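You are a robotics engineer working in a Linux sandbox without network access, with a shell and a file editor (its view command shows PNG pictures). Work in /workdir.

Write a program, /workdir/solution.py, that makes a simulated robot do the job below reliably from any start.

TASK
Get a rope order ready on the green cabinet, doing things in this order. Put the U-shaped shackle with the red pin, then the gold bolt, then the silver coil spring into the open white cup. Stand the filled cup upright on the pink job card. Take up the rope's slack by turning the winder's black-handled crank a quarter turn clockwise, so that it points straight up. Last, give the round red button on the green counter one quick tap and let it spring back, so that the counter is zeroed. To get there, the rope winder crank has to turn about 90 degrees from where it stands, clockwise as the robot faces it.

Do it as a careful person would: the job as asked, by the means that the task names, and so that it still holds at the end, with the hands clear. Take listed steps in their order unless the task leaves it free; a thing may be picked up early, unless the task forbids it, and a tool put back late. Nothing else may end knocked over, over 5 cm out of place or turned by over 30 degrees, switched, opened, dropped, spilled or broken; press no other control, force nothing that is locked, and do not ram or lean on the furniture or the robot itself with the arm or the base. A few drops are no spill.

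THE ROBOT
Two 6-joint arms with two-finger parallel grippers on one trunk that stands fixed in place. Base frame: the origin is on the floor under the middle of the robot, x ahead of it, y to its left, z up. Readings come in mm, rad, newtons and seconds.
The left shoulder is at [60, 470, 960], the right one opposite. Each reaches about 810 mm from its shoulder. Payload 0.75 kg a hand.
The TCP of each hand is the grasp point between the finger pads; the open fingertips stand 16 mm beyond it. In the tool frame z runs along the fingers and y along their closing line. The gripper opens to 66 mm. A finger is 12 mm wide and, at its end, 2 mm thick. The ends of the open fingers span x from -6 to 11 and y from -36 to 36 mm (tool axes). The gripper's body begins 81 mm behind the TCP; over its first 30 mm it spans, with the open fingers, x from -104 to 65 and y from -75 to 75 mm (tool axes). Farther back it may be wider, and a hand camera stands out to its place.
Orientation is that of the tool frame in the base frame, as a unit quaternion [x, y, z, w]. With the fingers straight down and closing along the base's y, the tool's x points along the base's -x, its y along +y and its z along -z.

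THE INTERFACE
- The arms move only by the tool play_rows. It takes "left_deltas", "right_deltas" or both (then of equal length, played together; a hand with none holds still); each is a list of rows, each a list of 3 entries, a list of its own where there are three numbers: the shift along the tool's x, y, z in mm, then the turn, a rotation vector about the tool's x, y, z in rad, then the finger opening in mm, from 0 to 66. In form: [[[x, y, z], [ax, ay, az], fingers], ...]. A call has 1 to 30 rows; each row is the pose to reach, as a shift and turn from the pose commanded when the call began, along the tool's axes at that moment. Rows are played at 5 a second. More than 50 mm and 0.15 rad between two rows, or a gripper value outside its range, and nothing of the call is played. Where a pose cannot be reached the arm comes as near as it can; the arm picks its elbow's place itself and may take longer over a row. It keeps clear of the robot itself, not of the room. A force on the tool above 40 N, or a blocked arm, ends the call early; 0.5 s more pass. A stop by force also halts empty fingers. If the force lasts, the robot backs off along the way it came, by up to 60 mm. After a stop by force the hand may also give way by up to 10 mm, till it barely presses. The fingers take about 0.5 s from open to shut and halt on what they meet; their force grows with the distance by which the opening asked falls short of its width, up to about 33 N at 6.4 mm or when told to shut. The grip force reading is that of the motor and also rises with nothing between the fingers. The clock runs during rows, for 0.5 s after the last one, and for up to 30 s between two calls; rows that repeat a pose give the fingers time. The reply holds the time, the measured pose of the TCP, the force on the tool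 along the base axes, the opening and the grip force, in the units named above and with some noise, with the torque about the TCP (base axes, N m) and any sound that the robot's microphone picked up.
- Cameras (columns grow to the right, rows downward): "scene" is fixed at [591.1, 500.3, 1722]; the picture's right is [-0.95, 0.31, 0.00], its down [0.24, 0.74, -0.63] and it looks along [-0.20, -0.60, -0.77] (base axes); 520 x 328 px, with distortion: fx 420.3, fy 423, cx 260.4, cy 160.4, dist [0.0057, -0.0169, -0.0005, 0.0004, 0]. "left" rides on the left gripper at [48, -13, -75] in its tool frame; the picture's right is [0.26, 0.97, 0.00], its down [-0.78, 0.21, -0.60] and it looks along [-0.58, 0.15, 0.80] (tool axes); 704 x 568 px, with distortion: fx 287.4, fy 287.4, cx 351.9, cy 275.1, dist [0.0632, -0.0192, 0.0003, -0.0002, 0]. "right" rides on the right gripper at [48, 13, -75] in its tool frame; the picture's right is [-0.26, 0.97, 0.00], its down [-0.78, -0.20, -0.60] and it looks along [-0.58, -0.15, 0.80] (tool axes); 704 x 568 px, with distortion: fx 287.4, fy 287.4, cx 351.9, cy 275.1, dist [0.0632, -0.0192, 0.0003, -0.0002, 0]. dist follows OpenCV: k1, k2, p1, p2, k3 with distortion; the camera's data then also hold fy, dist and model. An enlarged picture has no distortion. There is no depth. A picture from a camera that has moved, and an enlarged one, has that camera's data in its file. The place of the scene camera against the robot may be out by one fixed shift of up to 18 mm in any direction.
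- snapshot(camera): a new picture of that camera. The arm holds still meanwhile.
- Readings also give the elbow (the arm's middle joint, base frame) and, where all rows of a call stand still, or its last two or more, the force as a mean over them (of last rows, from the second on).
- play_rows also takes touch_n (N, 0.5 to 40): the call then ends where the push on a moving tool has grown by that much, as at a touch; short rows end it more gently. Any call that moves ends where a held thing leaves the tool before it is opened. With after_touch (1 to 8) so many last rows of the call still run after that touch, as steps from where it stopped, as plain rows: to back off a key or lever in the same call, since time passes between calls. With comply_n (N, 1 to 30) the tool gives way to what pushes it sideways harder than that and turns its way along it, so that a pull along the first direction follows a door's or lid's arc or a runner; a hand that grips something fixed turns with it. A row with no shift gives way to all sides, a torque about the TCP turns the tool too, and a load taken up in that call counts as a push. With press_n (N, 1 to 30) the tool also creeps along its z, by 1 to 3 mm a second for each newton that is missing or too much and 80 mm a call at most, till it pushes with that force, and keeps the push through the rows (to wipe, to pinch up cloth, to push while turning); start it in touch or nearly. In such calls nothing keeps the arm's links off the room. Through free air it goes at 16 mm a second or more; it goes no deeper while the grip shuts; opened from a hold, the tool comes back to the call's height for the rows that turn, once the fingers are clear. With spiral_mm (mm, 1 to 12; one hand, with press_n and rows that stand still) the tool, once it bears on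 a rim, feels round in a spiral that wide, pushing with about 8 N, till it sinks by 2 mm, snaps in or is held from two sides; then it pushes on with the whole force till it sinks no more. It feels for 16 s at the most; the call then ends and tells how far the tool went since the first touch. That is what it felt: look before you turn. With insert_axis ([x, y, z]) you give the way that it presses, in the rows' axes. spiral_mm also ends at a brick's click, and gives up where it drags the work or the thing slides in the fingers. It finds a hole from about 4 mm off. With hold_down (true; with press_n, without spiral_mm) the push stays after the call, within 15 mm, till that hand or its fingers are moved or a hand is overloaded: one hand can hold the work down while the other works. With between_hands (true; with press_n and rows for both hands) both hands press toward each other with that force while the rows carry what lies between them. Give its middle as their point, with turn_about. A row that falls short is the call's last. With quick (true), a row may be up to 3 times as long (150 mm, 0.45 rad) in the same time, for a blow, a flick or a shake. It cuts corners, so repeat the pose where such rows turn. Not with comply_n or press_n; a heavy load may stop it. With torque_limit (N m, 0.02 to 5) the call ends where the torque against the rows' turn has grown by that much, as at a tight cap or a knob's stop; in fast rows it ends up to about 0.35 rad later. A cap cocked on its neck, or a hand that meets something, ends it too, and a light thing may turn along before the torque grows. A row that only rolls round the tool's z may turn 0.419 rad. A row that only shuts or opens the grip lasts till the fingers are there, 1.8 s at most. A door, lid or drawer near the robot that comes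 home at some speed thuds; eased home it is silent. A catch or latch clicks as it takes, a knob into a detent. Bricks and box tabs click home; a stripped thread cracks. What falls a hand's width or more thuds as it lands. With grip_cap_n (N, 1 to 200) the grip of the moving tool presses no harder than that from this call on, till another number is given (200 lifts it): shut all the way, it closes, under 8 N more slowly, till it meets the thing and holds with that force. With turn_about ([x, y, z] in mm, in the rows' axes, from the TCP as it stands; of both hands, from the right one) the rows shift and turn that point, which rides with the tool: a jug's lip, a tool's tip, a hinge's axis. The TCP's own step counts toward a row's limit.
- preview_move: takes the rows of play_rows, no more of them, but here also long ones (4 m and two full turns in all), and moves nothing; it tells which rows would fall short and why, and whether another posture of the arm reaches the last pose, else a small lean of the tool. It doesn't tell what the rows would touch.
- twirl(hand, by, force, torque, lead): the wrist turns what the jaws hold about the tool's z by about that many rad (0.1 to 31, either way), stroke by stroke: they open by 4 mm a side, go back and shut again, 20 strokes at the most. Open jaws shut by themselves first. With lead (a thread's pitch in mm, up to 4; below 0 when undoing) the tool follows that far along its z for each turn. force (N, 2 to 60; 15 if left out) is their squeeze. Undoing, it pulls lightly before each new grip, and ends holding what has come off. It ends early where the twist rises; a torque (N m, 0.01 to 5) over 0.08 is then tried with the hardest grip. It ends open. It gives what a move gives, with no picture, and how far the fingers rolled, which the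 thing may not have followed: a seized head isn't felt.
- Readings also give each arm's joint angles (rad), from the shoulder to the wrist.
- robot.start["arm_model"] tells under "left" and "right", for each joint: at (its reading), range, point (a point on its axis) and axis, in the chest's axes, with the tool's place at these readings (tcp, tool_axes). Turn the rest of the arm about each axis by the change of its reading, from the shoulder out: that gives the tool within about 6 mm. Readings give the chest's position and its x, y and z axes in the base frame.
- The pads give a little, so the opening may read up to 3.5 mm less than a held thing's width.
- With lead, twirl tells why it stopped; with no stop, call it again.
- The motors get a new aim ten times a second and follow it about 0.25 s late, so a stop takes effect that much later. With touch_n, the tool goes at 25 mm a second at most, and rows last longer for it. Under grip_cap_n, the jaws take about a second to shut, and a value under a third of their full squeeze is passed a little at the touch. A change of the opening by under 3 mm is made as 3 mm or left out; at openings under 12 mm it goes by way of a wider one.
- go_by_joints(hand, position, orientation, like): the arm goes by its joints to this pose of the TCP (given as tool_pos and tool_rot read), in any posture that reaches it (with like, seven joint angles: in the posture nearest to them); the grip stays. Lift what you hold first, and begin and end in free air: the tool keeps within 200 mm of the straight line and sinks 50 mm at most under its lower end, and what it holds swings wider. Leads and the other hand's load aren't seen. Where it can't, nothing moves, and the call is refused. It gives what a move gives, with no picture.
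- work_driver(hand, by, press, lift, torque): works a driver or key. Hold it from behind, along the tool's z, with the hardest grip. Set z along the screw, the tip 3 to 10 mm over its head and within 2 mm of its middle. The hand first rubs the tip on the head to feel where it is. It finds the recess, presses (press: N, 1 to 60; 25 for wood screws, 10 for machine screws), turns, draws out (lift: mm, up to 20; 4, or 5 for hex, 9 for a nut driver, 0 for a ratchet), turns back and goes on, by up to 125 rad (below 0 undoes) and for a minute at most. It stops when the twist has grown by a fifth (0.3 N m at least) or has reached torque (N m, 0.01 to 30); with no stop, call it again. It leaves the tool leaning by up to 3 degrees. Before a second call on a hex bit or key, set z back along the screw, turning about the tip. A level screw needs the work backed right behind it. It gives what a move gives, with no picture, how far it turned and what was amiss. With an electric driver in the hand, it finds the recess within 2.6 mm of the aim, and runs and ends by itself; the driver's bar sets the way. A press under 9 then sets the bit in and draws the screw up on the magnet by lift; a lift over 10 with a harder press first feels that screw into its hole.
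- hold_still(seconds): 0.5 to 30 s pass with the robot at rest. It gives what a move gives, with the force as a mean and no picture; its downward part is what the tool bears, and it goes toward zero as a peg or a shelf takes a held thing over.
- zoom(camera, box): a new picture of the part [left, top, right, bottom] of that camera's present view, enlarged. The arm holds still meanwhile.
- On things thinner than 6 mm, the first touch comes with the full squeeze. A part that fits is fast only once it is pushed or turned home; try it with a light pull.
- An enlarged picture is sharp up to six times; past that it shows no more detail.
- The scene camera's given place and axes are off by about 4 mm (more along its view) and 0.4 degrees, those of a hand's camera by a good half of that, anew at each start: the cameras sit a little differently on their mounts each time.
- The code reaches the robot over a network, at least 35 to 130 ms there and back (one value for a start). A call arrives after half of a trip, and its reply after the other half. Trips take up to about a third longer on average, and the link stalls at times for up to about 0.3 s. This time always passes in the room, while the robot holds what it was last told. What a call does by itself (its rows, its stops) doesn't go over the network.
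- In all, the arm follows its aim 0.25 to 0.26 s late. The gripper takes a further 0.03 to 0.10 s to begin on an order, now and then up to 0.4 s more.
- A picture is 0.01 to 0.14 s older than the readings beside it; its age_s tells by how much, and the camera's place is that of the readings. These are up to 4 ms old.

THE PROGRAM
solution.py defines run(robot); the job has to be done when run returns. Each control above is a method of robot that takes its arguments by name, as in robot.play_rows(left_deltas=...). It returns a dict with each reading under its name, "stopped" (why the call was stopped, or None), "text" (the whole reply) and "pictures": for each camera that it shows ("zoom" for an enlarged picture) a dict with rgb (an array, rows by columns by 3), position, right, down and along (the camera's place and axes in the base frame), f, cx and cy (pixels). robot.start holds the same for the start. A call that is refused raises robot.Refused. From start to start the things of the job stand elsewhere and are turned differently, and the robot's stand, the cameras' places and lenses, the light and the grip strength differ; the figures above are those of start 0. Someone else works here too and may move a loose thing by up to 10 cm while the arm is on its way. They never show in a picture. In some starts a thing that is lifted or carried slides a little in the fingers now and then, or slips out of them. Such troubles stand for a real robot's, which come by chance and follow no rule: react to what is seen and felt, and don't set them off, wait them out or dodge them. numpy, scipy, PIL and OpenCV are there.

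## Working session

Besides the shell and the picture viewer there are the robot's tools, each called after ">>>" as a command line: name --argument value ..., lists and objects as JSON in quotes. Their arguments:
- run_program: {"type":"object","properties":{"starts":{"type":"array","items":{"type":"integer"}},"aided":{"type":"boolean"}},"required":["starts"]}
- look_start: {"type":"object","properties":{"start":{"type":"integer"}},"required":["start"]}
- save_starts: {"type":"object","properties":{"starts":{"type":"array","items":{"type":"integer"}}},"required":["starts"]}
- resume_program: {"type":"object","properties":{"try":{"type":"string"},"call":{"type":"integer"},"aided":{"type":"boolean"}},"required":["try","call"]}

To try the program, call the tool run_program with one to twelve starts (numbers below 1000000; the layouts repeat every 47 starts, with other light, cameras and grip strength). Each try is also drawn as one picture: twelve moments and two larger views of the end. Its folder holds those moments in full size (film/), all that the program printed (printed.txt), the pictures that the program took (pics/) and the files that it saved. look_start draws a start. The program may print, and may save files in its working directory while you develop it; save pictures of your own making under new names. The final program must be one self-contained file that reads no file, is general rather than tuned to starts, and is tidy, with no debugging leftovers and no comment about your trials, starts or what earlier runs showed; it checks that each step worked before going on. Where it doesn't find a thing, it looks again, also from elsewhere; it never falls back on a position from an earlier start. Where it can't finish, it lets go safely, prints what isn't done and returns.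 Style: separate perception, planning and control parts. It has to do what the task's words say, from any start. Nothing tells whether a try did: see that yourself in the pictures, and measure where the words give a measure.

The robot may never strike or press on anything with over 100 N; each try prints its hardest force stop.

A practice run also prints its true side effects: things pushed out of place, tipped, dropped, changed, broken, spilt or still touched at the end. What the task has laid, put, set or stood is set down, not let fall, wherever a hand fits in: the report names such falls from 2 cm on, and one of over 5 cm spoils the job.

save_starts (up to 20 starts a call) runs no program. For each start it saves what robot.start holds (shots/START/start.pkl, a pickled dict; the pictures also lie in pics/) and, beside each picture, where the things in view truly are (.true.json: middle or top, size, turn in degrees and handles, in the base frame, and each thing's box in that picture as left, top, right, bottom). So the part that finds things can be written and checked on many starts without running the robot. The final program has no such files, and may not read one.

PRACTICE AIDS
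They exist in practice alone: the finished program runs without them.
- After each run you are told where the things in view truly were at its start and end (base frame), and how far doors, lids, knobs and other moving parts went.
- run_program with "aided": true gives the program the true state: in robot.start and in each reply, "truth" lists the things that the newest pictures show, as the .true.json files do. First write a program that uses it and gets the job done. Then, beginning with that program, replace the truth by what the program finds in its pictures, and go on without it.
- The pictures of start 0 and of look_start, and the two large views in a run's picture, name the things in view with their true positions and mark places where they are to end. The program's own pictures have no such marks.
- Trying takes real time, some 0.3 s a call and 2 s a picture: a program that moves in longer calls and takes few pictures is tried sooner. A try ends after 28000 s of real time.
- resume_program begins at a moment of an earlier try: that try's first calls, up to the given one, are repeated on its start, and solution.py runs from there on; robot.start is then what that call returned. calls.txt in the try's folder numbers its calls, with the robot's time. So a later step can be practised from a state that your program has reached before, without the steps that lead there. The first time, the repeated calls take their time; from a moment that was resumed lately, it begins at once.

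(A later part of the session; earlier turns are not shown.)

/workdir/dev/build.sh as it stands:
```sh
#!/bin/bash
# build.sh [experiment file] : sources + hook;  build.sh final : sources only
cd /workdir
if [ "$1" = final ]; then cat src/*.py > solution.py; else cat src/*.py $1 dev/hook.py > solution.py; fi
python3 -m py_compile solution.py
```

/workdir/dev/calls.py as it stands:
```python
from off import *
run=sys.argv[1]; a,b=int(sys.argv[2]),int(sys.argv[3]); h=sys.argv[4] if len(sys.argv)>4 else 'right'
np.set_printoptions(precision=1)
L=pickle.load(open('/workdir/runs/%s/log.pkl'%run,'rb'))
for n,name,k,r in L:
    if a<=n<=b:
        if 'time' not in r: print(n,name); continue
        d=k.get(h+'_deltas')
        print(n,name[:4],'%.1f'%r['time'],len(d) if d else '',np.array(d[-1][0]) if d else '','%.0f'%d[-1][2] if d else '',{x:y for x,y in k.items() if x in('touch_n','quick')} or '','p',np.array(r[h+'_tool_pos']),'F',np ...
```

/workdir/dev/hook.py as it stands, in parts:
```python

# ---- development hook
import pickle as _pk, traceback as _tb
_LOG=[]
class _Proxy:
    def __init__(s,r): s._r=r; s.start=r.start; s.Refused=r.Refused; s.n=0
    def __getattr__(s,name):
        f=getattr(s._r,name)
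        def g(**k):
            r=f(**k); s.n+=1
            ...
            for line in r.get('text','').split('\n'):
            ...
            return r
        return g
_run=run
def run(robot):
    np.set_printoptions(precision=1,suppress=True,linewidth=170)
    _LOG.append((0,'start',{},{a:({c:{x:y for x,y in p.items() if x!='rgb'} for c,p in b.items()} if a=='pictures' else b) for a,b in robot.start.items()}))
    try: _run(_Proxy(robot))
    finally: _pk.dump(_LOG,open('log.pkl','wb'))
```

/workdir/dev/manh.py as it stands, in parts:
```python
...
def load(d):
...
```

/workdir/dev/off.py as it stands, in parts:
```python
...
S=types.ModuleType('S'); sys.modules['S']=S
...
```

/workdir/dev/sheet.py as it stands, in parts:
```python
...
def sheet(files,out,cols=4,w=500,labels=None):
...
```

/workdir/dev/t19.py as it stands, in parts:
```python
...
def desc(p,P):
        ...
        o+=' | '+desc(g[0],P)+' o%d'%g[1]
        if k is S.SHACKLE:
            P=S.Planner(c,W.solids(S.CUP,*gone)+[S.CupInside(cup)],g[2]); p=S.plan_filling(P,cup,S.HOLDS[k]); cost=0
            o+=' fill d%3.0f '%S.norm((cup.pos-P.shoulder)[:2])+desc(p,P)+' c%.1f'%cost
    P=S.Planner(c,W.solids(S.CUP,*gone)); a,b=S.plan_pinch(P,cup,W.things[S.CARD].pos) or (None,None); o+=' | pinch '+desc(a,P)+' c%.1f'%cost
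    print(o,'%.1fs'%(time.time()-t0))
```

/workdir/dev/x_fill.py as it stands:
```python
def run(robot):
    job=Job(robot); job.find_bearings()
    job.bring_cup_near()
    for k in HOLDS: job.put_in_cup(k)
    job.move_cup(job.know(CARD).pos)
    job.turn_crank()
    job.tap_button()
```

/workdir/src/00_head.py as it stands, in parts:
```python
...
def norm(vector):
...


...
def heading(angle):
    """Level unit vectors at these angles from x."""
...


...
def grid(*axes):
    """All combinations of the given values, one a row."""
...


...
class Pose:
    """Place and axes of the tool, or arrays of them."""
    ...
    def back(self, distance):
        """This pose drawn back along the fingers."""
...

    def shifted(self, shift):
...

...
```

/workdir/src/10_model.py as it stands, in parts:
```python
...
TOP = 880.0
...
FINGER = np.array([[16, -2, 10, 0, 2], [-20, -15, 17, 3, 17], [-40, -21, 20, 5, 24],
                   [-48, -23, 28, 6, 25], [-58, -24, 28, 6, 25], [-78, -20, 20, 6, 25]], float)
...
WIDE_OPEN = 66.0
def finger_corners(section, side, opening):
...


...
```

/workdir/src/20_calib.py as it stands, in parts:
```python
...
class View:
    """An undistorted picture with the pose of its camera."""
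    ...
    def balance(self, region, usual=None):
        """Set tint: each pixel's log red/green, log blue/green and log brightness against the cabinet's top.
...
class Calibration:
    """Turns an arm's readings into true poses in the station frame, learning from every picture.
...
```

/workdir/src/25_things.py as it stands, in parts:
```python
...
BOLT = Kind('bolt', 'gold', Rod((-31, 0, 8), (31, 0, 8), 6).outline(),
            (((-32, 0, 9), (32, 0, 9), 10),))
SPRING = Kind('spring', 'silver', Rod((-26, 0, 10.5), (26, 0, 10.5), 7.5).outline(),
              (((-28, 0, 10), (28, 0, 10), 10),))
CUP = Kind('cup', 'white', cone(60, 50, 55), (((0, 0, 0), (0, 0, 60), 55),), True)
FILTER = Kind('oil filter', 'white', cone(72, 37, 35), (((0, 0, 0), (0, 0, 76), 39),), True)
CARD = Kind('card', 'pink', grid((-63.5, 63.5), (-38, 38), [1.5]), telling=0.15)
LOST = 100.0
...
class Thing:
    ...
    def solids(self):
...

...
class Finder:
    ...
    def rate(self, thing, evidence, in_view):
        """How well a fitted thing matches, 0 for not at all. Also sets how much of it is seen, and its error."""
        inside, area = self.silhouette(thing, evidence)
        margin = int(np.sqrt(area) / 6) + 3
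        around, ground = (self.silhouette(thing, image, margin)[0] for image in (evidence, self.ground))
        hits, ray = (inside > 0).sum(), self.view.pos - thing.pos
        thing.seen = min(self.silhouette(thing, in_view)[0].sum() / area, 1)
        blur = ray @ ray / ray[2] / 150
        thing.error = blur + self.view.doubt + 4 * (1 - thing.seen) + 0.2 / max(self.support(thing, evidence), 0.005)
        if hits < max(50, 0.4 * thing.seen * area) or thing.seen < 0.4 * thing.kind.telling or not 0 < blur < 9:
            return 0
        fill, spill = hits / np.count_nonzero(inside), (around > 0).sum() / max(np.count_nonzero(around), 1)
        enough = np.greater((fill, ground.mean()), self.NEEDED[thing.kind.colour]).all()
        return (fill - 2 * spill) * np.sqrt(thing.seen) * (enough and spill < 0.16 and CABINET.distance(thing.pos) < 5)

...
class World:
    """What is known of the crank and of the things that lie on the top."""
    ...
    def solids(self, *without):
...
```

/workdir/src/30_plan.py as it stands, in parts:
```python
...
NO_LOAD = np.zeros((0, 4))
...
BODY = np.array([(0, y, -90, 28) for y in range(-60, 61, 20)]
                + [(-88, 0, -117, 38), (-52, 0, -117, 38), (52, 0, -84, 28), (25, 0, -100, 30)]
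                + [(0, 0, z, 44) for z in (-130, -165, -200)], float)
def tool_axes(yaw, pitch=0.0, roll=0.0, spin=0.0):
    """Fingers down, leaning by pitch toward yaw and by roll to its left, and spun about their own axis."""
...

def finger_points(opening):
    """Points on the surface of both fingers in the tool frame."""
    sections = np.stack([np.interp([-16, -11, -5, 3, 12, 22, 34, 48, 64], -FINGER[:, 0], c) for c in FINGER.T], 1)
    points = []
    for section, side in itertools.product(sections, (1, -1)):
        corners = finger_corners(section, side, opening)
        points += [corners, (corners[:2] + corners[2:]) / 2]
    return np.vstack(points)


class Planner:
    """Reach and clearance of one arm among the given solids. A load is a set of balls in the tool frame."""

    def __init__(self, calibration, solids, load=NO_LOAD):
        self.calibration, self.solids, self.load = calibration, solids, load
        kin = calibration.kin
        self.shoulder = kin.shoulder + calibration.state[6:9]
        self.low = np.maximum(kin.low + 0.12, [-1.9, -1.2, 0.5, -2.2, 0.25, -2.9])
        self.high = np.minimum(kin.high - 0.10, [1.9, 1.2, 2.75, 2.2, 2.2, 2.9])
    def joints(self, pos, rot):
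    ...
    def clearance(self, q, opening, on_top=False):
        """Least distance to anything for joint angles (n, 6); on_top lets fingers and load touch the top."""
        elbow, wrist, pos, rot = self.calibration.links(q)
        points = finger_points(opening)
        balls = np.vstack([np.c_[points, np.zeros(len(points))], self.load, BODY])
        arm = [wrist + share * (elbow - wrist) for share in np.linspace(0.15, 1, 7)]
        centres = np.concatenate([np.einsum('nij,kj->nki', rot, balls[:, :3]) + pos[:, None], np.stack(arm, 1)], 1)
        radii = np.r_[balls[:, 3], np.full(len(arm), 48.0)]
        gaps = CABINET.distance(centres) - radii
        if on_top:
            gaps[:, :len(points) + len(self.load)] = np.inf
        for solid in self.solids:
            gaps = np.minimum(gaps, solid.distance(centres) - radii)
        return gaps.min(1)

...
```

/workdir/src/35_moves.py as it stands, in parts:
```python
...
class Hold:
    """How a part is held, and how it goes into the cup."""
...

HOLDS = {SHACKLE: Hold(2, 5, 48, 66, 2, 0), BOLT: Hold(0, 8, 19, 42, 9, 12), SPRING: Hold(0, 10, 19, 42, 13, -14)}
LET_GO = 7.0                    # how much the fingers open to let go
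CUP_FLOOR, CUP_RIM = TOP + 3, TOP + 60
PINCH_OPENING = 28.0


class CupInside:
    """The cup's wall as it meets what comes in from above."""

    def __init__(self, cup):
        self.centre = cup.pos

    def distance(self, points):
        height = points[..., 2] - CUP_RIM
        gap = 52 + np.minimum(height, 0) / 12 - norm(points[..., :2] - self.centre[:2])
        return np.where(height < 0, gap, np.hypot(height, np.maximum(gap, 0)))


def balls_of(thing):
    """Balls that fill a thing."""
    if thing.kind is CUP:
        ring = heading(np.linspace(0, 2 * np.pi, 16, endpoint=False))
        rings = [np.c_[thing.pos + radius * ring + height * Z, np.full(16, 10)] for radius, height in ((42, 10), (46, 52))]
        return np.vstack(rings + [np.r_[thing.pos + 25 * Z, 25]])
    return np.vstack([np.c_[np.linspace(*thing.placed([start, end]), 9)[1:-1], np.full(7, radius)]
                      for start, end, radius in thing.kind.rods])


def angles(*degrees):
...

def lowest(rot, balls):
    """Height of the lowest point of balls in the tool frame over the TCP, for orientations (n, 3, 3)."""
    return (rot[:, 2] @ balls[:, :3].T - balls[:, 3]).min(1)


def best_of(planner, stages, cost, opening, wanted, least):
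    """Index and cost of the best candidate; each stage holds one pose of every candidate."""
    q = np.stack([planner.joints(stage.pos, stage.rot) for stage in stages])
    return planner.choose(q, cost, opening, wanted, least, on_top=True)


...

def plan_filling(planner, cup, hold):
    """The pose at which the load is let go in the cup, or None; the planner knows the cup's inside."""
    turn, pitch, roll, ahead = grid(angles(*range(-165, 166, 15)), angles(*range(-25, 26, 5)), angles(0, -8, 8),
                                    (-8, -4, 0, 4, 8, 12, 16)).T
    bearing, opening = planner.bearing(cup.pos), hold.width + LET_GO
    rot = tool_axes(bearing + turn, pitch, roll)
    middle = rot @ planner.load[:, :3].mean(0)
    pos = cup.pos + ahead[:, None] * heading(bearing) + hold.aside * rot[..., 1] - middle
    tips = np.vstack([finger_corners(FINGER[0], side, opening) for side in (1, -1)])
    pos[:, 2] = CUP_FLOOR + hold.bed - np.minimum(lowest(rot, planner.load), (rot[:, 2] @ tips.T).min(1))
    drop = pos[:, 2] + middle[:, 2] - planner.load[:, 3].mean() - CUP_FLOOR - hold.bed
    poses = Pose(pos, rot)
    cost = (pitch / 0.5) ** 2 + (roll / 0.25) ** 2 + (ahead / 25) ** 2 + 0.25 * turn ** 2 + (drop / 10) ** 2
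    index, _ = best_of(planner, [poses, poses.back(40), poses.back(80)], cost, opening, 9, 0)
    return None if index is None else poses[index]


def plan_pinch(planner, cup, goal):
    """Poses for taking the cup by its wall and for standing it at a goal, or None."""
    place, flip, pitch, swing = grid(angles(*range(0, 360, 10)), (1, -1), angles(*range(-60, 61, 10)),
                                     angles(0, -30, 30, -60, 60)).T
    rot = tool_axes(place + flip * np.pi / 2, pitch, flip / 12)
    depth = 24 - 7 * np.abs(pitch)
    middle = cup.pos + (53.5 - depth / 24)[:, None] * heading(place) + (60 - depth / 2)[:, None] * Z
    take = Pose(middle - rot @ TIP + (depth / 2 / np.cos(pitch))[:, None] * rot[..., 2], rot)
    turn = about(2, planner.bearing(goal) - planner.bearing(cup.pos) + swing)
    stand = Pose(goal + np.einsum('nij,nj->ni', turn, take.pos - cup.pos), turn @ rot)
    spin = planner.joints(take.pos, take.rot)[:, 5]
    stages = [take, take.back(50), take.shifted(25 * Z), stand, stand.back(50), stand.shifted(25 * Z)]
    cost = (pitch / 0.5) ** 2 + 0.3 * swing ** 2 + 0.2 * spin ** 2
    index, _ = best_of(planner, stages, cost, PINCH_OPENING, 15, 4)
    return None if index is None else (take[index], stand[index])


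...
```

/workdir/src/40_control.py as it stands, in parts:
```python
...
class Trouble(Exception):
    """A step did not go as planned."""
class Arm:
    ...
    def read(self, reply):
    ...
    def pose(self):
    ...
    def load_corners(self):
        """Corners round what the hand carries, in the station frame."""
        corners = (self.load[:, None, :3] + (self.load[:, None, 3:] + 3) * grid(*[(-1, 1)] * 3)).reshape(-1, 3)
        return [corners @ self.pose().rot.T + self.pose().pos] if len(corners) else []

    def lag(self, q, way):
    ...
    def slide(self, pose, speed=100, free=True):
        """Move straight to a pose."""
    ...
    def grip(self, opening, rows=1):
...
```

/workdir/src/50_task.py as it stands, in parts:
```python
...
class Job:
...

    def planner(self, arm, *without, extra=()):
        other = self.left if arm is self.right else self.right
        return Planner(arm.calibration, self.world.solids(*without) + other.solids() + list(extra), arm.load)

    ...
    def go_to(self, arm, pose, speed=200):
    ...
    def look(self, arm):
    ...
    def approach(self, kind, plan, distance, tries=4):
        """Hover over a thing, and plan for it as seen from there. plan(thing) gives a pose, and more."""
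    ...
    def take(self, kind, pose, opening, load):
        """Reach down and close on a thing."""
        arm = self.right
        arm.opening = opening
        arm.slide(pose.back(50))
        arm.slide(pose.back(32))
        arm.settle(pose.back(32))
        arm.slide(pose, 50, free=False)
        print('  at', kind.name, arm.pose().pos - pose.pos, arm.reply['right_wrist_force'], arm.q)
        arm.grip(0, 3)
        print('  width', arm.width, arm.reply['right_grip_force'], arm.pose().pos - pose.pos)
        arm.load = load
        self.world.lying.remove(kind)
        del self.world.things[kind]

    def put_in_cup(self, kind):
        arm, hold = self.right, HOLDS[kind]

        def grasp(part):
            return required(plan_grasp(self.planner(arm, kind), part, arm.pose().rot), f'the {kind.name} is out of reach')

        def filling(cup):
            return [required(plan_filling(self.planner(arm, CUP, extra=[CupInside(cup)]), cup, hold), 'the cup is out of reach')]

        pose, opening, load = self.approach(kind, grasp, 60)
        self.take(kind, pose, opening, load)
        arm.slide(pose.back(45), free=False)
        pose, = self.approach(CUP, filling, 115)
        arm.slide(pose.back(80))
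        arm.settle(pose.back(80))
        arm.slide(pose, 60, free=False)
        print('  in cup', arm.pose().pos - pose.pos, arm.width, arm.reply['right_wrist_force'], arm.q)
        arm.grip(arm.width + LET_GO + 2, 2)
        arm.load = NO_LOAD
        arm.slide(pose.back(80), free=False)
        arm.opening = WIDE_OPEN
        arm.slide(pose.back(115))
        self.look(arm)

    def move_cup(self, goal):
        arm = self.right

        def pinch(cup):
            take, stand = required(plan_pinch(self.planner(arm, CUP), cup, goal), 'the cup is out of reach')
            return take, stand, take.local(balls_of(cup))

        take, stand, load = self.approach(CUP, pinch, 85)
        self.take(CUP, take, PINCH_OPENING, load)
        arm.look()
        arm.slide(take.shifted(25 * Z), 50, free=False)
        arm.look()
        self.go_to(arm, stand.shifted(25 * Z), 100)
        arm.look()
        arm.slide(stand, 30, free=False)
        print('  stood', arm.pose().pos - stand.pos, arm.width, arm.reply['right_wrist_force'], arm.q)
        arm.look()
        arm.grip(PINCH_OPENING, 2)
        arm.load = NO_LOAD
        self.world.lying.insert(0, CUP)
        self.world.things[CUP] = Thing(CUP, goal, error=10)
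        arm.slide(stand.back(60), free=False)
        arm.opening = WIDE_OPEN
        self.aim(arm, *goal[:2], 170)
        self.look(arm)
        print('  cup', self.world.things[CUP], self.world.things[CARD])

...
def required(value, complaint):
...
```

View /workdir/view/a.png

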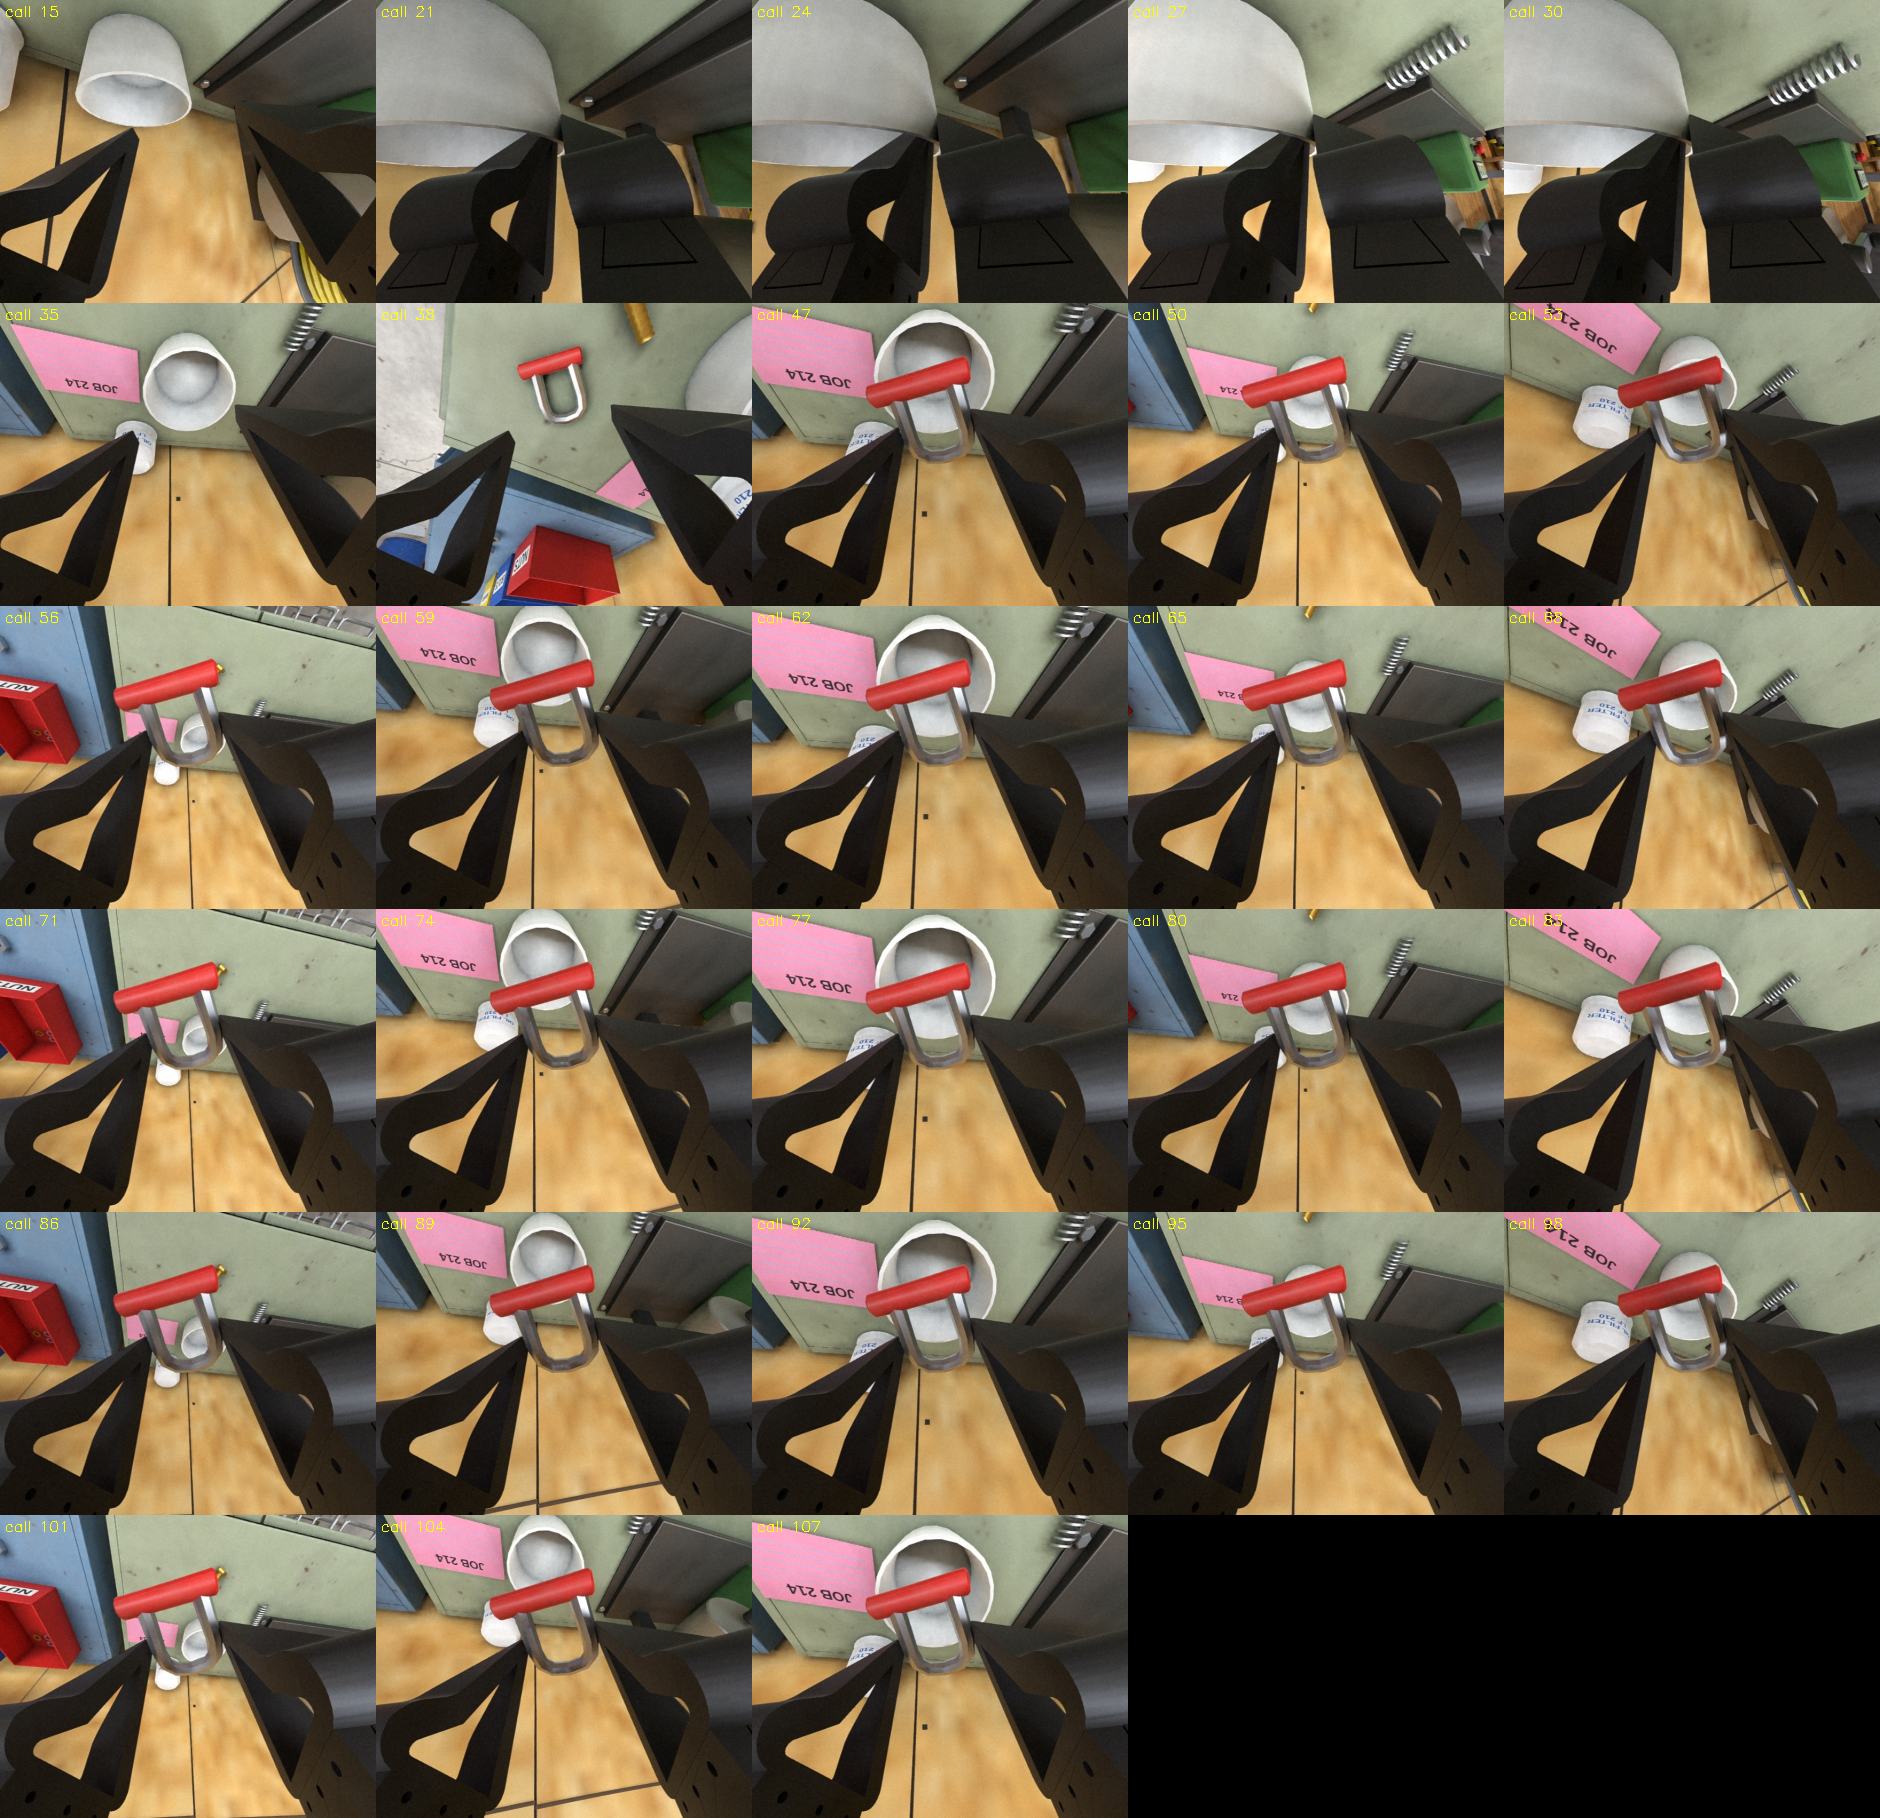

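```bash
cd /workdir && python3 - <<'EOF'
p='dev/hook.py'; s=open(p).read()
s=s.replace("_run=run\n",'''_run=run
_VIEWS=[]; _N=[0]
def _things(w): return {k.name:(t.pos.copy(),float(t.yaw),float(t.error),float(t.seen)) for k,t in w.things.items()}
_level=Calibration.level
def _lv(self,picture,opening):
    v=_level(self,picture,opening); v.call=len(_LOG)-1; v.pic={x:y for x,y in picture.items() if x!='rgb'}; v.cal=self; return v
Calibration.level=_lv
_balance=View.balance
def _bl(self,*a):
    self.table=_balance(self,*a); return self.table
View.balance=_bl
_update=World.update
def _up(self,view,hidden):
    d=dict(call=view.call,pic=view.pic,pos=view.pos,rot=view.rot,doubt=view.doubt,table=view.table,valid=np.packbits(view.valid),hidden=hidden,before=_things(self),lying=[k.name for k in self.lying],crank=self.crank,station=-view.cal.state[6:9])
    r=_update(self,view,hidden); d['after']=_things(self); d['in_sight']=[k.name for k in self.in_sight]; _VIEWS.append(d); return r
World.update=_up
''')
s=s.replace("finally: _pk.dump(_LOG,open('log.pkl','wb'))","finally: _pk.dump(_LOG,open('log.pkl','wb')); _pk.dump(_VIEWS,open('views.pkl','wb'))")
open(p,'w').write(s)

p='dev/off.py'; s=open(p).read()
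s+='''
KINDS={k.name:k for k in (S.CUP,S.FILTER,S.SHACKLE,S.BOLT,S.CARD,S.SPRING)}
def files(run):
    d='/workdir/runs/%s/'%run
    F=sorted((f for f in glob.glob(d+'pics/*.png') if not os.path.basename(f).startswith('000')),key=lambda f:int(os.path.basename(f).split('_')[0]))
    L=pickle.load(open(d+'log.pkl','rb')); N=[e[0] for e in L if e[1] in('snapshot','zoom')]
    return {0:d+'pics/000_right.png',**dict(zip(N,F[-len(N):]))}
def views(run,a=0,b=9999):
    """(view, world before, record) of each update of a run"""
    F=files(run)
    for d in pickle.load(open('/workdir/runs/%s/views.pkl'%run,'rb')):
        if not a<=d['call']<=b: continue
        v=S.View(dict(d['pic'],rgb=cv2.imread(F[d['call']])[...,::-1])); v.pos,v.rot,v.doubt=d['pos'],d['rot'],d['doubt']
        v.valid=np.unpackbits(d['valid'])[:v.valid.size].reshape(v.valid.shape)>0; v.balance(np.zeros_like(v.valid),d['table']); v.call=d['call']
        W=S.World(); W.lying=[KINDS[k] for k in d['lying']]; W.crank=d['crank']
        W.things={KINDS[k]:S.Thing(KINDS[k],p,y,s,e) for k,(p,y,e,s) in d['before'].items()}
        yield v,W,d
'''
open(p,'w').write(s)

p='src/40_control.py'; s=open(p).read()
s=s.replace('''        """Corners round what the hand carries, in the station frame."""
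        corners = (self.load[:, None, :3] + (self.load[:, None, 3:] + 3) * grid(*[(-1, 1)] * 3)).reshape(-1, 3)
        return [corners @ self.pose().rot.T + self.pose().pos] if len(corners) else []
''','''        """Corners round each ball of what the hand carries, in the station frame."""
        corners = self.load[:, None, :3] + (self.load[:, None, 3:] + 1.5) * grid(*[(-1, 1)] * 3)
        return list(corners @ self.pose().rot.T + self.pose().pos)
''')
open(p,'w').write(s)
p='src/25_things.py'; s=open(p).read()
s=s.replace("or thing.seen < 0.4 * thing.kind.telling or","or thing.seen < 0.2 * thing.kind.telling or")
s=s.replace("telling=0.15","telling=0.2")
open(p,'w').write(s)
p='src/50_task.py'; s=open(p).read()
s=s.replace("print('  cup', self.world.things[CUP], self.world.things[CARD])","print('  cup', [(t.pos, round(t.error), round(t.seen, 2)) for t in (self.world.things[CUP], self.world.things[CARD])])")
s=s.replace("""        self.take(CUP, take, PINCH_OPENING, load)
        arm.look()
        arm.slide(take.shifted(25 * Z), 50, free=False)
        arm.look()
        self.go_to(arm, stand.shifted(25 * Z), 100)
        arm.look()
""","""        self.take(CUP, take, PINCH_OPENING, load)
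        arm.slide(take.shifted(25 * Z), 50, free=False)
        self.go_to(arm, stand.shifted(25 * Z), 100)
        arm.look()
""").replace("""arm.reply['right_wrist_force'], arm.q)
        arm.look()
        arm.grip(PINCH""","""arm.reply['right_wrist_force'], arm.q)
        arm.grip(PINCH""").replace("tries=4","tries=3")
open(p,'w').write(s)
EOF
cat > dev/pics.py <<'EOF'
from off import *
F=files(sys.argv[1]); sel=eval(sys.argv[2]); cols=int(sys.argv[3]) if len(sys.argv)>3 else 4; w=int(sys.argv[4]) if len(sys.argv)>4 else 352
sel=[n for n in F if n in sel]
sheet([cv2.imread(F[n]) for n in sel],'../view/a.png',cols,w,['call %d'%n for n in sel]); print(sel)
EOF
dev/build.sh dev/x_fill.py
```

```text
(no output)
```

>>> run_program --starts '[0]'

```text
start 0: the program crashed; ended at 109 s after 87 calls; force stops 0; side effects: stain cup is still touched; picture: runs/012_start0/film.png
truly, at the start (base frame, mm): shackle middle [440.0, -313.0, 885.0], turned -47.0 degrees; stain cup middle [682.0, -168.0, 910.0], turned 93.0 degrees; hex bolt middle [448.0, -235.0, 891.0], turned -24.0 degrees; coil spring middle [498.0, -103.0, 889.0], turned 3.0 degrees; index card middle [595.0, -354.0, 881.0], turned -91.0 degrees; rope winder crank middle [584.0, 12.0, 1050.0], turned to 90.0 degrees (shut 0.0, open 360.0); counter reset button middle [511.0, 195.0, 935.0], slid to -0.0 (shut 0.0, open 6.0); rope reel middle [630.0, 200.0, 1180.0], turned to 55.8 degrees (shut 0.0, open 360.0); stock spares drawer middle [462.0, -293.0, 778.0], slid to 0.0 (shut 0.0, open 288.0); stock pliers drawer middle [462.0, 193.0, 778.0], slid to 0.0 (shut 0.0, open 288.0); screwdriver middle [461.0, 44.0, 746.0], turned 0.0 degrees; carburetor middle [417.0, -348.0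, 763.0], turned -84.0 degrees; stock drivers drawer middle [462.0, -50.0, 778.0], slid to 0.0 (shut 0.0, open 288.0); screwdriver middle [497.0, -101.0, 746.0], turned 21.0 degrees
truly, at the end (base frame, mm): shackle middle [398.0, -159.0, 1069.0], turned 59.0 degrees; stain cup middle [402.0, -152.0, 1090.0], turned 132.0 degrees; hex bolt middle [448.0, -235.0, 891.0], turned -24.0 degrees; coil spring middle [498.0, -103.0, 889.0], turned 3.0 degrees; index card middle [595.0, -354.0, 881.0], turned -91.0 degrees; rope winder crank middle [584.0, 12.0, 1050.0], turned to 90.0 degrees (shut 0.0, open 360.0); counter reset button middle [511.0, 195.0, 935.0], slid to -0.0 (shut 0.0, open 6.0); stock drivers drawer middle [462.0, -50.0, 778.0], slid to 0.0 (shut 0.0, open 288.0); screwdriver middle [497.0, -101.0, 746.0], turned 21.0 degrees; stock spares drawer middle [462.0, -293.0, 778.0], slid to 0.0 (shut 0.0, open 288.0); rope reel middle [630.0, 200.0, 1180.0], turned to 55.8 degrees (shut 0.0, open 360.0); new oil filter middle [713.0, -300.0, 918.0], turned -90.0 degrees; carburetor middle [417.0, -348.0, 763.0], turned -84.0 degrees; screwdriver middle [461.0, 44.0, 746.0], turned 0.0 degrees; stock pliers drawer middle [462.0, 193.0, 778.0], slid to 0.0 (shut 0.0, open 288.0)
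truly, parts that move: rope winder crank turns from 0 (shut) to 360 (open) degrees: 90 at the start, 90 to 90 on the way, 90 at the end; counter reset button slides from 0 (shut) to 6 (open) mm: -0 at the start, -0 to -0 on the way, -0 at the end; rope reel turns from 0 (shut) to 360 (open) degrees: 55.8 at the start, 55.8 to 55.8 on the way, 55.8 at the end; stock spares drawer slides from 0 (shut) to 288 (open) mm: 0 at the start, 0 to 0 on the way, 0 at the end; stock pliers drawer slides from 0 (shut) to 288 (open) mm: 0 at the start, 0 to 0 on the way, 0 at the end; stock drivers drawer slides from 0 (shut) to 288 (open) mm: 0 at the start, 0 to 0 on the way, 0 at the end; stock brushes drawer slides from 0 (shut) to 288 (open) mm: 0 at the start, 0 to 0 on the way, 0 at the end; stock sprockets drawer slides from 0 (shut) to 288 (open) mm: 0 at the start, 0 to 0 on the way, 0 at the end
cup to [  57. -234.  880.] from [ 163. -177.  880.]
  at cup [ 1.8  0.  -1.2] [-26.0, -15.1, -2.6] [ 0.5  0.8  0.9  0.3  0.8 -0.5]
  width 4.2 33.0 [ 1.2  0.9 -1.2]
  stood [ 2.1 -0.5  0. ] 4.2 [3.7, 1.6, 8.1] [ 0.5  0.4  1.7  0.4  0.5 -0.7]
  cup [(array([  59., -233.,  880.]), 3, 1), (array([  75.5, -364.5,  880. ]), 4, 1)]
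  at shackle [0.4 0.  0.4] [3.5, 0.6, 9.1] [ 0.4  0.3  1.7 -0.   1.1  1.2]
  width 46.5 32.1 [-0.1 -0.7 -0.2]
  in cup [-0.9 -0.2 -0.4] 46.5 [5.3, 3.2, 6.8] [ 0.5  0.7  1.  -0.   1.1  0.1]
Traceback (most recent call last):
  File "solution.py", line 1469, in run
    try: _run(_Proxy(robot))
         ~~~~^^^^^^^^^^^^^^^
  File "solution.py", line 1430, in run
    for k in HOLDS: job.put_in_cup(k)
                    ~~~~~~~~~~~~~~^^^
  File "solution.py", line 1314, in put_in_cup
    pose, opening, load = self.approach(kind, grasp, 60)
                          ~~~~~~~~~~~~~^^^^^^^^^^^^^^^^^
  File "solution.py", line 1277, in approach
    planned = plan(self.know(kind))
                   ~~~~~~~~~^^^^^^
  File "solution.py", line 1270, in know
    raise Trouble(f'the {kind.name} was not found')
<run_path>.Trouble: the bolt was not found
```

```bash
cd /workdir/dev && W=100 python3 calls.py 012_start0 40 54; python3 pics.py 012_start0 "range(40,56)" 3 500; ls ../runs/012_start0/film
```

```text
40 snapshot
41 play 52.7 3 [ 5.7  1.2 41.8] 0  p [ 569.9 -225.1  984. ] F [4.9 2.8 7.1] w 46.5 q3 0.98 
42 play 53.5 1 [-6.  -1.1 -6.2] 0  p [ 570.9 -224.   985.2] F [-24.3 -10.9  -9.2] w 46.5 q3 0.98 
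43 play 55.7 8 [ 6.8  0.8 84.9] 0  p [ 588.4 -215.7  909.2] F [5.3 3.2 6.8] w 46.5 q3 1.03 
44 play 61.5 2 [0. 0. 0.] 56  p [ 588.9 -215.4  909.9] F [-13.8  -5.9   3.6] w 50.8 q3 1.03 
45 play 63.3 6 [  -8.8   -1.7 -109.5] 56  p [ 570.5 -226.2  982.8] F [ -1.1  -0.2 -10.5] w 50.8 q3 0.99 
46 play 64.3 2 [ -0.   -1.9 -34.6] 66  p [ 563.3 -230.4 1017.1] F [ -0.6  -1.7 -10.6] w 50.8 q3 0.93 
47 play 65.2 1 [0. 0. 0.] 66  p [ 563.2 -230.5 1018.1] F [ -0.7  -0.2 -10.9] w 50.8 q3 0.93 
48 snapshot
49 play 67.8 8 [120.8  38.5  39.8] 66  p [ 455.  -237.6  955. ] F [19.7 11.3  0.4] w 50.8 q3 1.41 
50 play 68.6 1 [0. 0. 0.] 66  p [ 454.5 -237.8  954.9] F [19.3 11.4  0.1] w 50.8 q3 1.41 
51 snapshot
52 play 71.5 9 [  38.1  -39.2 -157.4] 66  p [ 400.  -251.1 1109.9] F [  1.1  -0.9 -11.2] w 50.8 q3 1.32 
53 play 72.4 1 [0. 0. 0.] 66  p [ 399.6 -251.1 1110.7] F [ 3.4  2.5 -8.1] w 50.8 q3 1.32 
54 snapshot
[40, 48, 51, 54]
00_0s.png
01_12s.png
02_18s.png
03_29s.png
04_40s.png
05_45s.png
06_62s.png
07_68s.png
08_80s.png
09_93s.png
10_100s.png
11_109s.png
```

View /workdir/view/a.png

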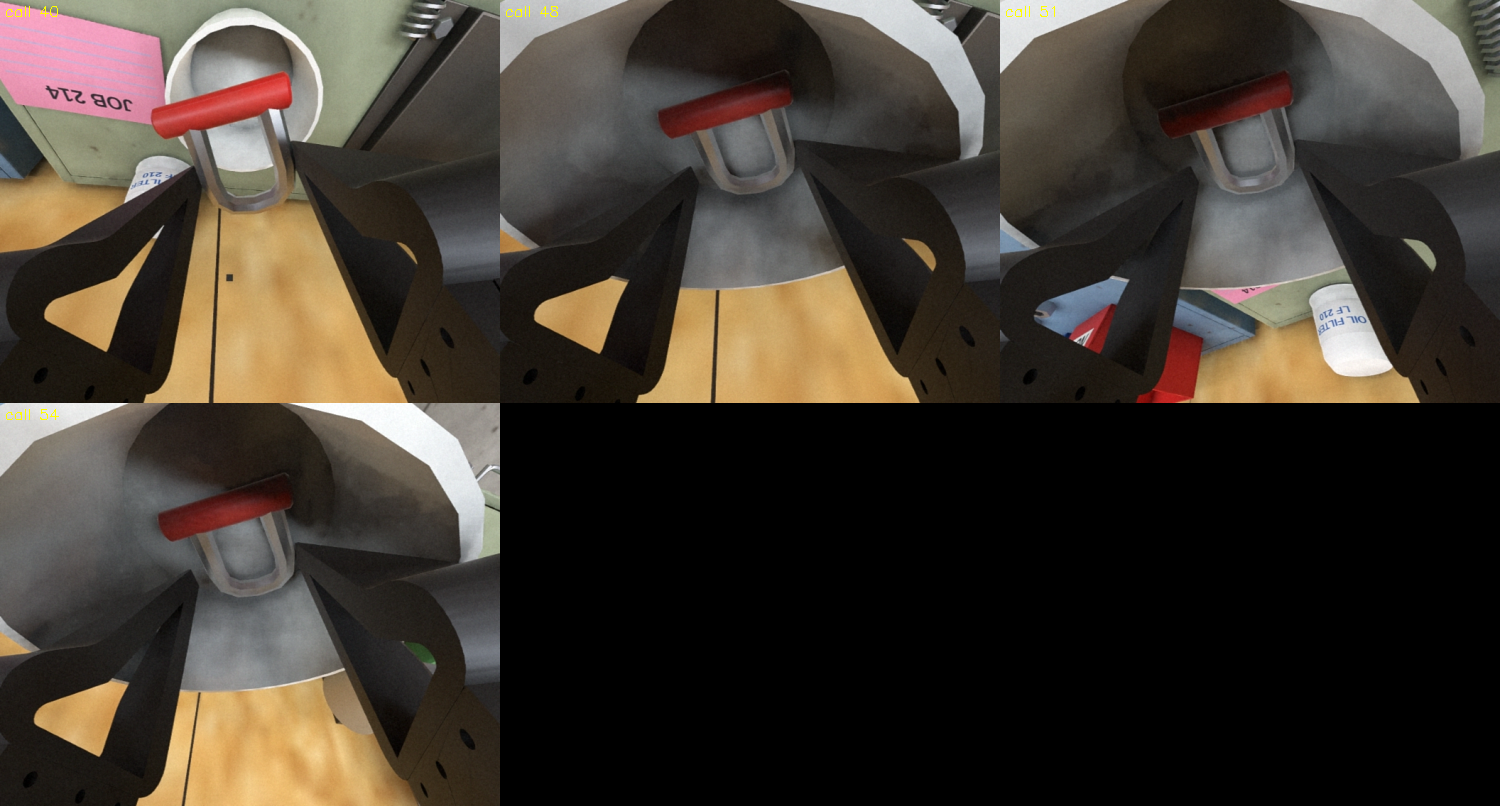

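```bash
cd /workdir && python3 - <<'EOF'
p='src/35_moves.py'; s=open(p).read()
a=s.index("class CupInside"); b=s.index("def balls_of")
s=s[:a]+s[b:]
a=s.index("def plan_filling("); b=s.index("def plan_pinch(")
s=s[:a]+'''def plan_filling(planner, cup, hold):
    """Poses with the load just over the rim and as deep in the cup as the fingers fit, or None."""
    turn, pitch, roll, ahead = grid(angles(*range(-165, 166, 15)), angles(*range(-25, 26, 5)), angles(0, -7, 7, -14, 14),
                                    (-8, -4, 0, 4, 8, 12, 16)).T
    bearing, opening = planner.bearing(cup.pos), hold.width + LET_GO
    rot = tool_axes(bearing + turn, pitch, roll)
    middle = rot @ planner.load[:, :3].mean(0)
    pos = cup.pos + ahead[:, None] * heading(bearing) + hold.aside * rot[..., 1] - middle

    balls = np.vstack([finger_points(opening, np.arange(16, -70, -3), outer_edges=True), planner.load, BODY])
    points, radii = np.einsum('nij,kj->nki', rot, balls[:, :3]), balls[:, 3]
    bottom = points[..., 2] - radii
    out = norm((points + pos[:, None] - cup.pos)[..., :2])
    on_wall = (out + radii > CUP_BORE - 3 * (radii > 0)) & (out - radii < 60)
    pos[:, 2] = (np.where(on_wall, CUP_RIM + 2, CUP_FLOOR + hold.bed) - bottom).max(1)
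    drop = pos[:, 2] + middle[:, 2] - planner.load[:, 3].mean() - CUP_FLOOR

    inside = Pose(pos, rot)
    above = inside.shifted((CUP_RIM + 14 - pos[:, 2] - bottom.min(1))[:, None] * Z)
    cost = (pitch / 0.5) ** 2 + (roll / 0.4) ** 2 + (ahead / 25) ** 2 + 0.25 * turn ** 2 + (drop / 12) ** 2
    index, _ = best_of(planner, [inside, above, above.back(FILL_HOVER)], np.where(drop < 35, cost, np.inf), opening, 10, 3)
    return None if index is None else (above[index], inside[index])


'''+s[b:]
a=s.index("def lowest("); b=s.index("def best_of")
s=s[:a]+s[b:]
s=s.replace("CUP_FLOOR, CUP_RIM = TOP + 3, TOP + 60\n","CUP_FLOOR, CUP_RIM, CUP_BORE = TOP + 3, TOP + 60, 47.5\nFILL_HOVER = 40.0\n")
s=s.replace("Hold(2, 5, 48, 66, 2, 0), BOLT: Hold(0, 8, 19, 42, 9, 12), SPRING: Hold(0, 10, 19, 42, 13, -14)","Hold(4, 5, 46, 66, 2, 0), BOLT: Hold(0, 8, 18, 42, 10, 12), SPRING: Hold(0, 10, 18, 42, 13, -13)")
s=s.replace("LET_GO = 7.0 ","LET_GO = 5.5 ")
open(p,'w').write(s)

p='src/30_plan.py'; s=open(p).read()
a=s.index("def finger_points"); b=s.index("class Planner")
s=s[:a]+'''def finger_points(opening, places=(16, 11, 5, -3, -12, -22, -34, -48, -64), outer_edges=False):
    """Points on the surface of both fingers at these places along the tool's z, as balls of no size."""
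    sections = np.stack([np.interp(places, FINGER[::-1, 0], c) for c in FINGER[::-1].T], 1)
    points = []
    for section, side in itertools.product(sections, (1, -1)):
        corners = finger_corners(section, side, opening)
        points += [corners[1::2]] if outer_edges else [corners, (corners[:2] + corners[2:]) / 2]
    return np.pad(np.vstack(points), ((0, 0), (0, 1)))


'''+s[b:]
s=s.replace("balls = np.vstack([np.c_[points, np.zeros(len(points))], self.load, BODY])","balls = np.vstack([points, self.load, BODY])")
open(p,'w').write(s)

p='src/50_task.py'; s=open(p).read()
s=s.replace("return [required(plan_filling(self.planner(arm, CUP, extra=[CupInside(cup)]), cup, hold), 'the cup is out of reach')]","return required(plan_filling(self.planner(arm, CUP), cup, hold), 'the cup is out of reach')")
s=s.replace("def planner(self, arm, *without, extra=()):","def planner(self, arm, *without):").replace(" + other.solids() + list(extra)"," + other.solids()")
a=s.index("        pose, = self.approach(CUP, filling, 115)"); b=s.index("    def move_cup")
s=s[:a]+'''        above, pose = self.approach(CUP, filling, FILL_HOVER)
        arm.slide(above)
        arm.slide(pose, 60, free=False)
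        print('  in cup', arm.pose().pos - pose.pos, pose.pos, arm.width, arm.reply['right_wrist_force'], arm.q)
        arm.grip(arm.width + LET_GO, 2)
        print('  opened', arm.opening, arm.width, arm.reply['right_grip_force'])
        if arm.width < arm.opening - 1.5:
            raise Trouble('wedged')
        arm.load = NO_LOAD
        arm.slide(above, free=False)
        arm.opening = WIDE_OPEN
        arm.slide(above.back(FILL_HOVER))
        self.look(arm)

'''+s[b:]
open(p,'w').write(s)
p='dev/t19.py'; s=open(p).read()
a=s.index("        if k is S.SHACKLE:"); b=s.index("    P=S.Planner(c,W.solids(S.CUP,*gone)); a,b")
s=s[:a]+'''        P=S.Planner(c,W.solids(S.CUP,*gone),g[2]); _,p=S.plan_filling(P,cup,S.HOLDS[k]) or (None,None)
        o+=' fill '+desc(p,P)+(' dr%2.0f q%.2f'%((p.pos+p.rot@g[2][:,:3].mean(0))[2]-883-g[2][:,3].mean(),P.joints(_.pos,_.rot)[2]) if p else '')
    o+=' d%3.0f'%S.norm((cup.pos-P.shoulder)[:2])
'''+s[b:]
open(p,'w').write(s)
EOF
dev/build.sh dev/x_fill.py; cd dev; python3 t19.py "[8,12,16,24,32,36,1,2,3]"
```

```text
Traceback (most recent call last):
  File "/workdir/dev/t19.py", line 28, in <module>
    P=S.Planner(c,W.solids(S.CUP,*gone)); a,b=S.plan_pinch(P,cup,W.things[S.CARD].pos) or (None,None); o+=' | pinch '+desc(a,P)+' c%.1f'%cost
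                                                                                                                                         ^^^^
NameError: name 'cost' is not defined
```

```bash
cd /workdir/dev; sed -i "s/+' c%.1f'%cost//" t19.py; python3 t19.py "[8,12,16,24,32,36,1,2,3]"
```

```text
 8 | t 0 r  0 s -29 o66 fill t20 r  0 s   0 dr25 q0.93 | t 0 r  0 s -16 o42 fill t20 r 14 s  29 dr16 q0.92 | t10 r  0 s  64 o42 fill t21 r -7 s -17 dr17 q0.98 d589 | pinch t11 r -5 s -47 0.7s
12 | t 0 r  0 s  56 o66 fill t10 r  0 s  -0 dr21 q1.09 | t 0 r  0 s -16 o42 fill t 9 r  7 s  29 dr12 q1.06 | t30 r  0 s   1 o42 fill t21 r -7 s   5 dr17 q1.34 d535 | pinch t 5 r  5 s  34 0.6s
16 | t 0 r  0 s -39 o66 fill t10 r  0 s -34 dr24 q1.09 | t 0 r  0 s -31 o42 fill t 9 r  7 s  45 dr12 q1.07 | t10 r  0 s -25 o42 fill t10 r  0 s  32 dr14 q1.09 d535 | pinch t 5 r  5 s  26 0.6s
24 | t 0 r  0 s  82 o66 fill t10 r  0 s   0 dr17 q1.25 | t 0 r  0 s  57 o42 fill t 5 r  0 s -14 dr12 q1.19 | t 0 r  0 s 102 o42 fill t 5 r  0 s  30 dr15 q1.18 d505 | pinch t 5 r  5 s  11 0.6s
32 | t 0 r  0 s -23 o66 fill t25 r  0 s  -0 dr23 q0.59 | t 0 r  0 s  22 o42 fill t28 r 14 s  35 dr20 q0.80 | t10 r  0 s  16 o42 fill t28 r-14 s -14 dr18 q0.77 d629 | pinch t21 r  5 s  43 0.6s
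36 | t 0 r  0 s  84 o66 fill t25 r  0 s   0 dr21 q0.94 | t 0 r  0 s  41 o42 fill t20 r 14 s  29 dr16 q0.88 | t30 r  0 s  -9 o42 fill t26 r -7 s   3 dr15 q1.03 d594 | pinch t11 r -5 s -48 0.6s
 1 | t 0 r  0 s  39 o66 fill t10 r  0 s   0 dr21 q0.80 | t 0 r  0 s  78 o42 fill t17 r 14 s  45 dr14 q1.02 | t 0 r  0 s  90 o42 fill t17 r -7 s -15 dr18 q1.02 d569 | pinch t11 r  5 s  26 0.6s
 2 | t 0 r  0 s  63 o66 fill NONE | t 0 r  0 s -40 o42 fill t28 r 14 s 145 dr32 q0.52 | t 0 r  0 s  -4 o42 fill t28 r-14 s-144 dr33 q0.52 d665 | pinch t30 r  5 s  37 0.5s
 3 | t 0 r  0 s  63 o66 fill t25 r  0 s  -0 dr28 q0.57 | t 0 r  0 s -51 o42 fill t28 r 14 s  35 dr20 q0.69 | t10 r 10 s  69 o42 fill t28 r-14 s -14 dr22 q0.79 d639 | pinch t30 r -5 s -26 0.6s
```

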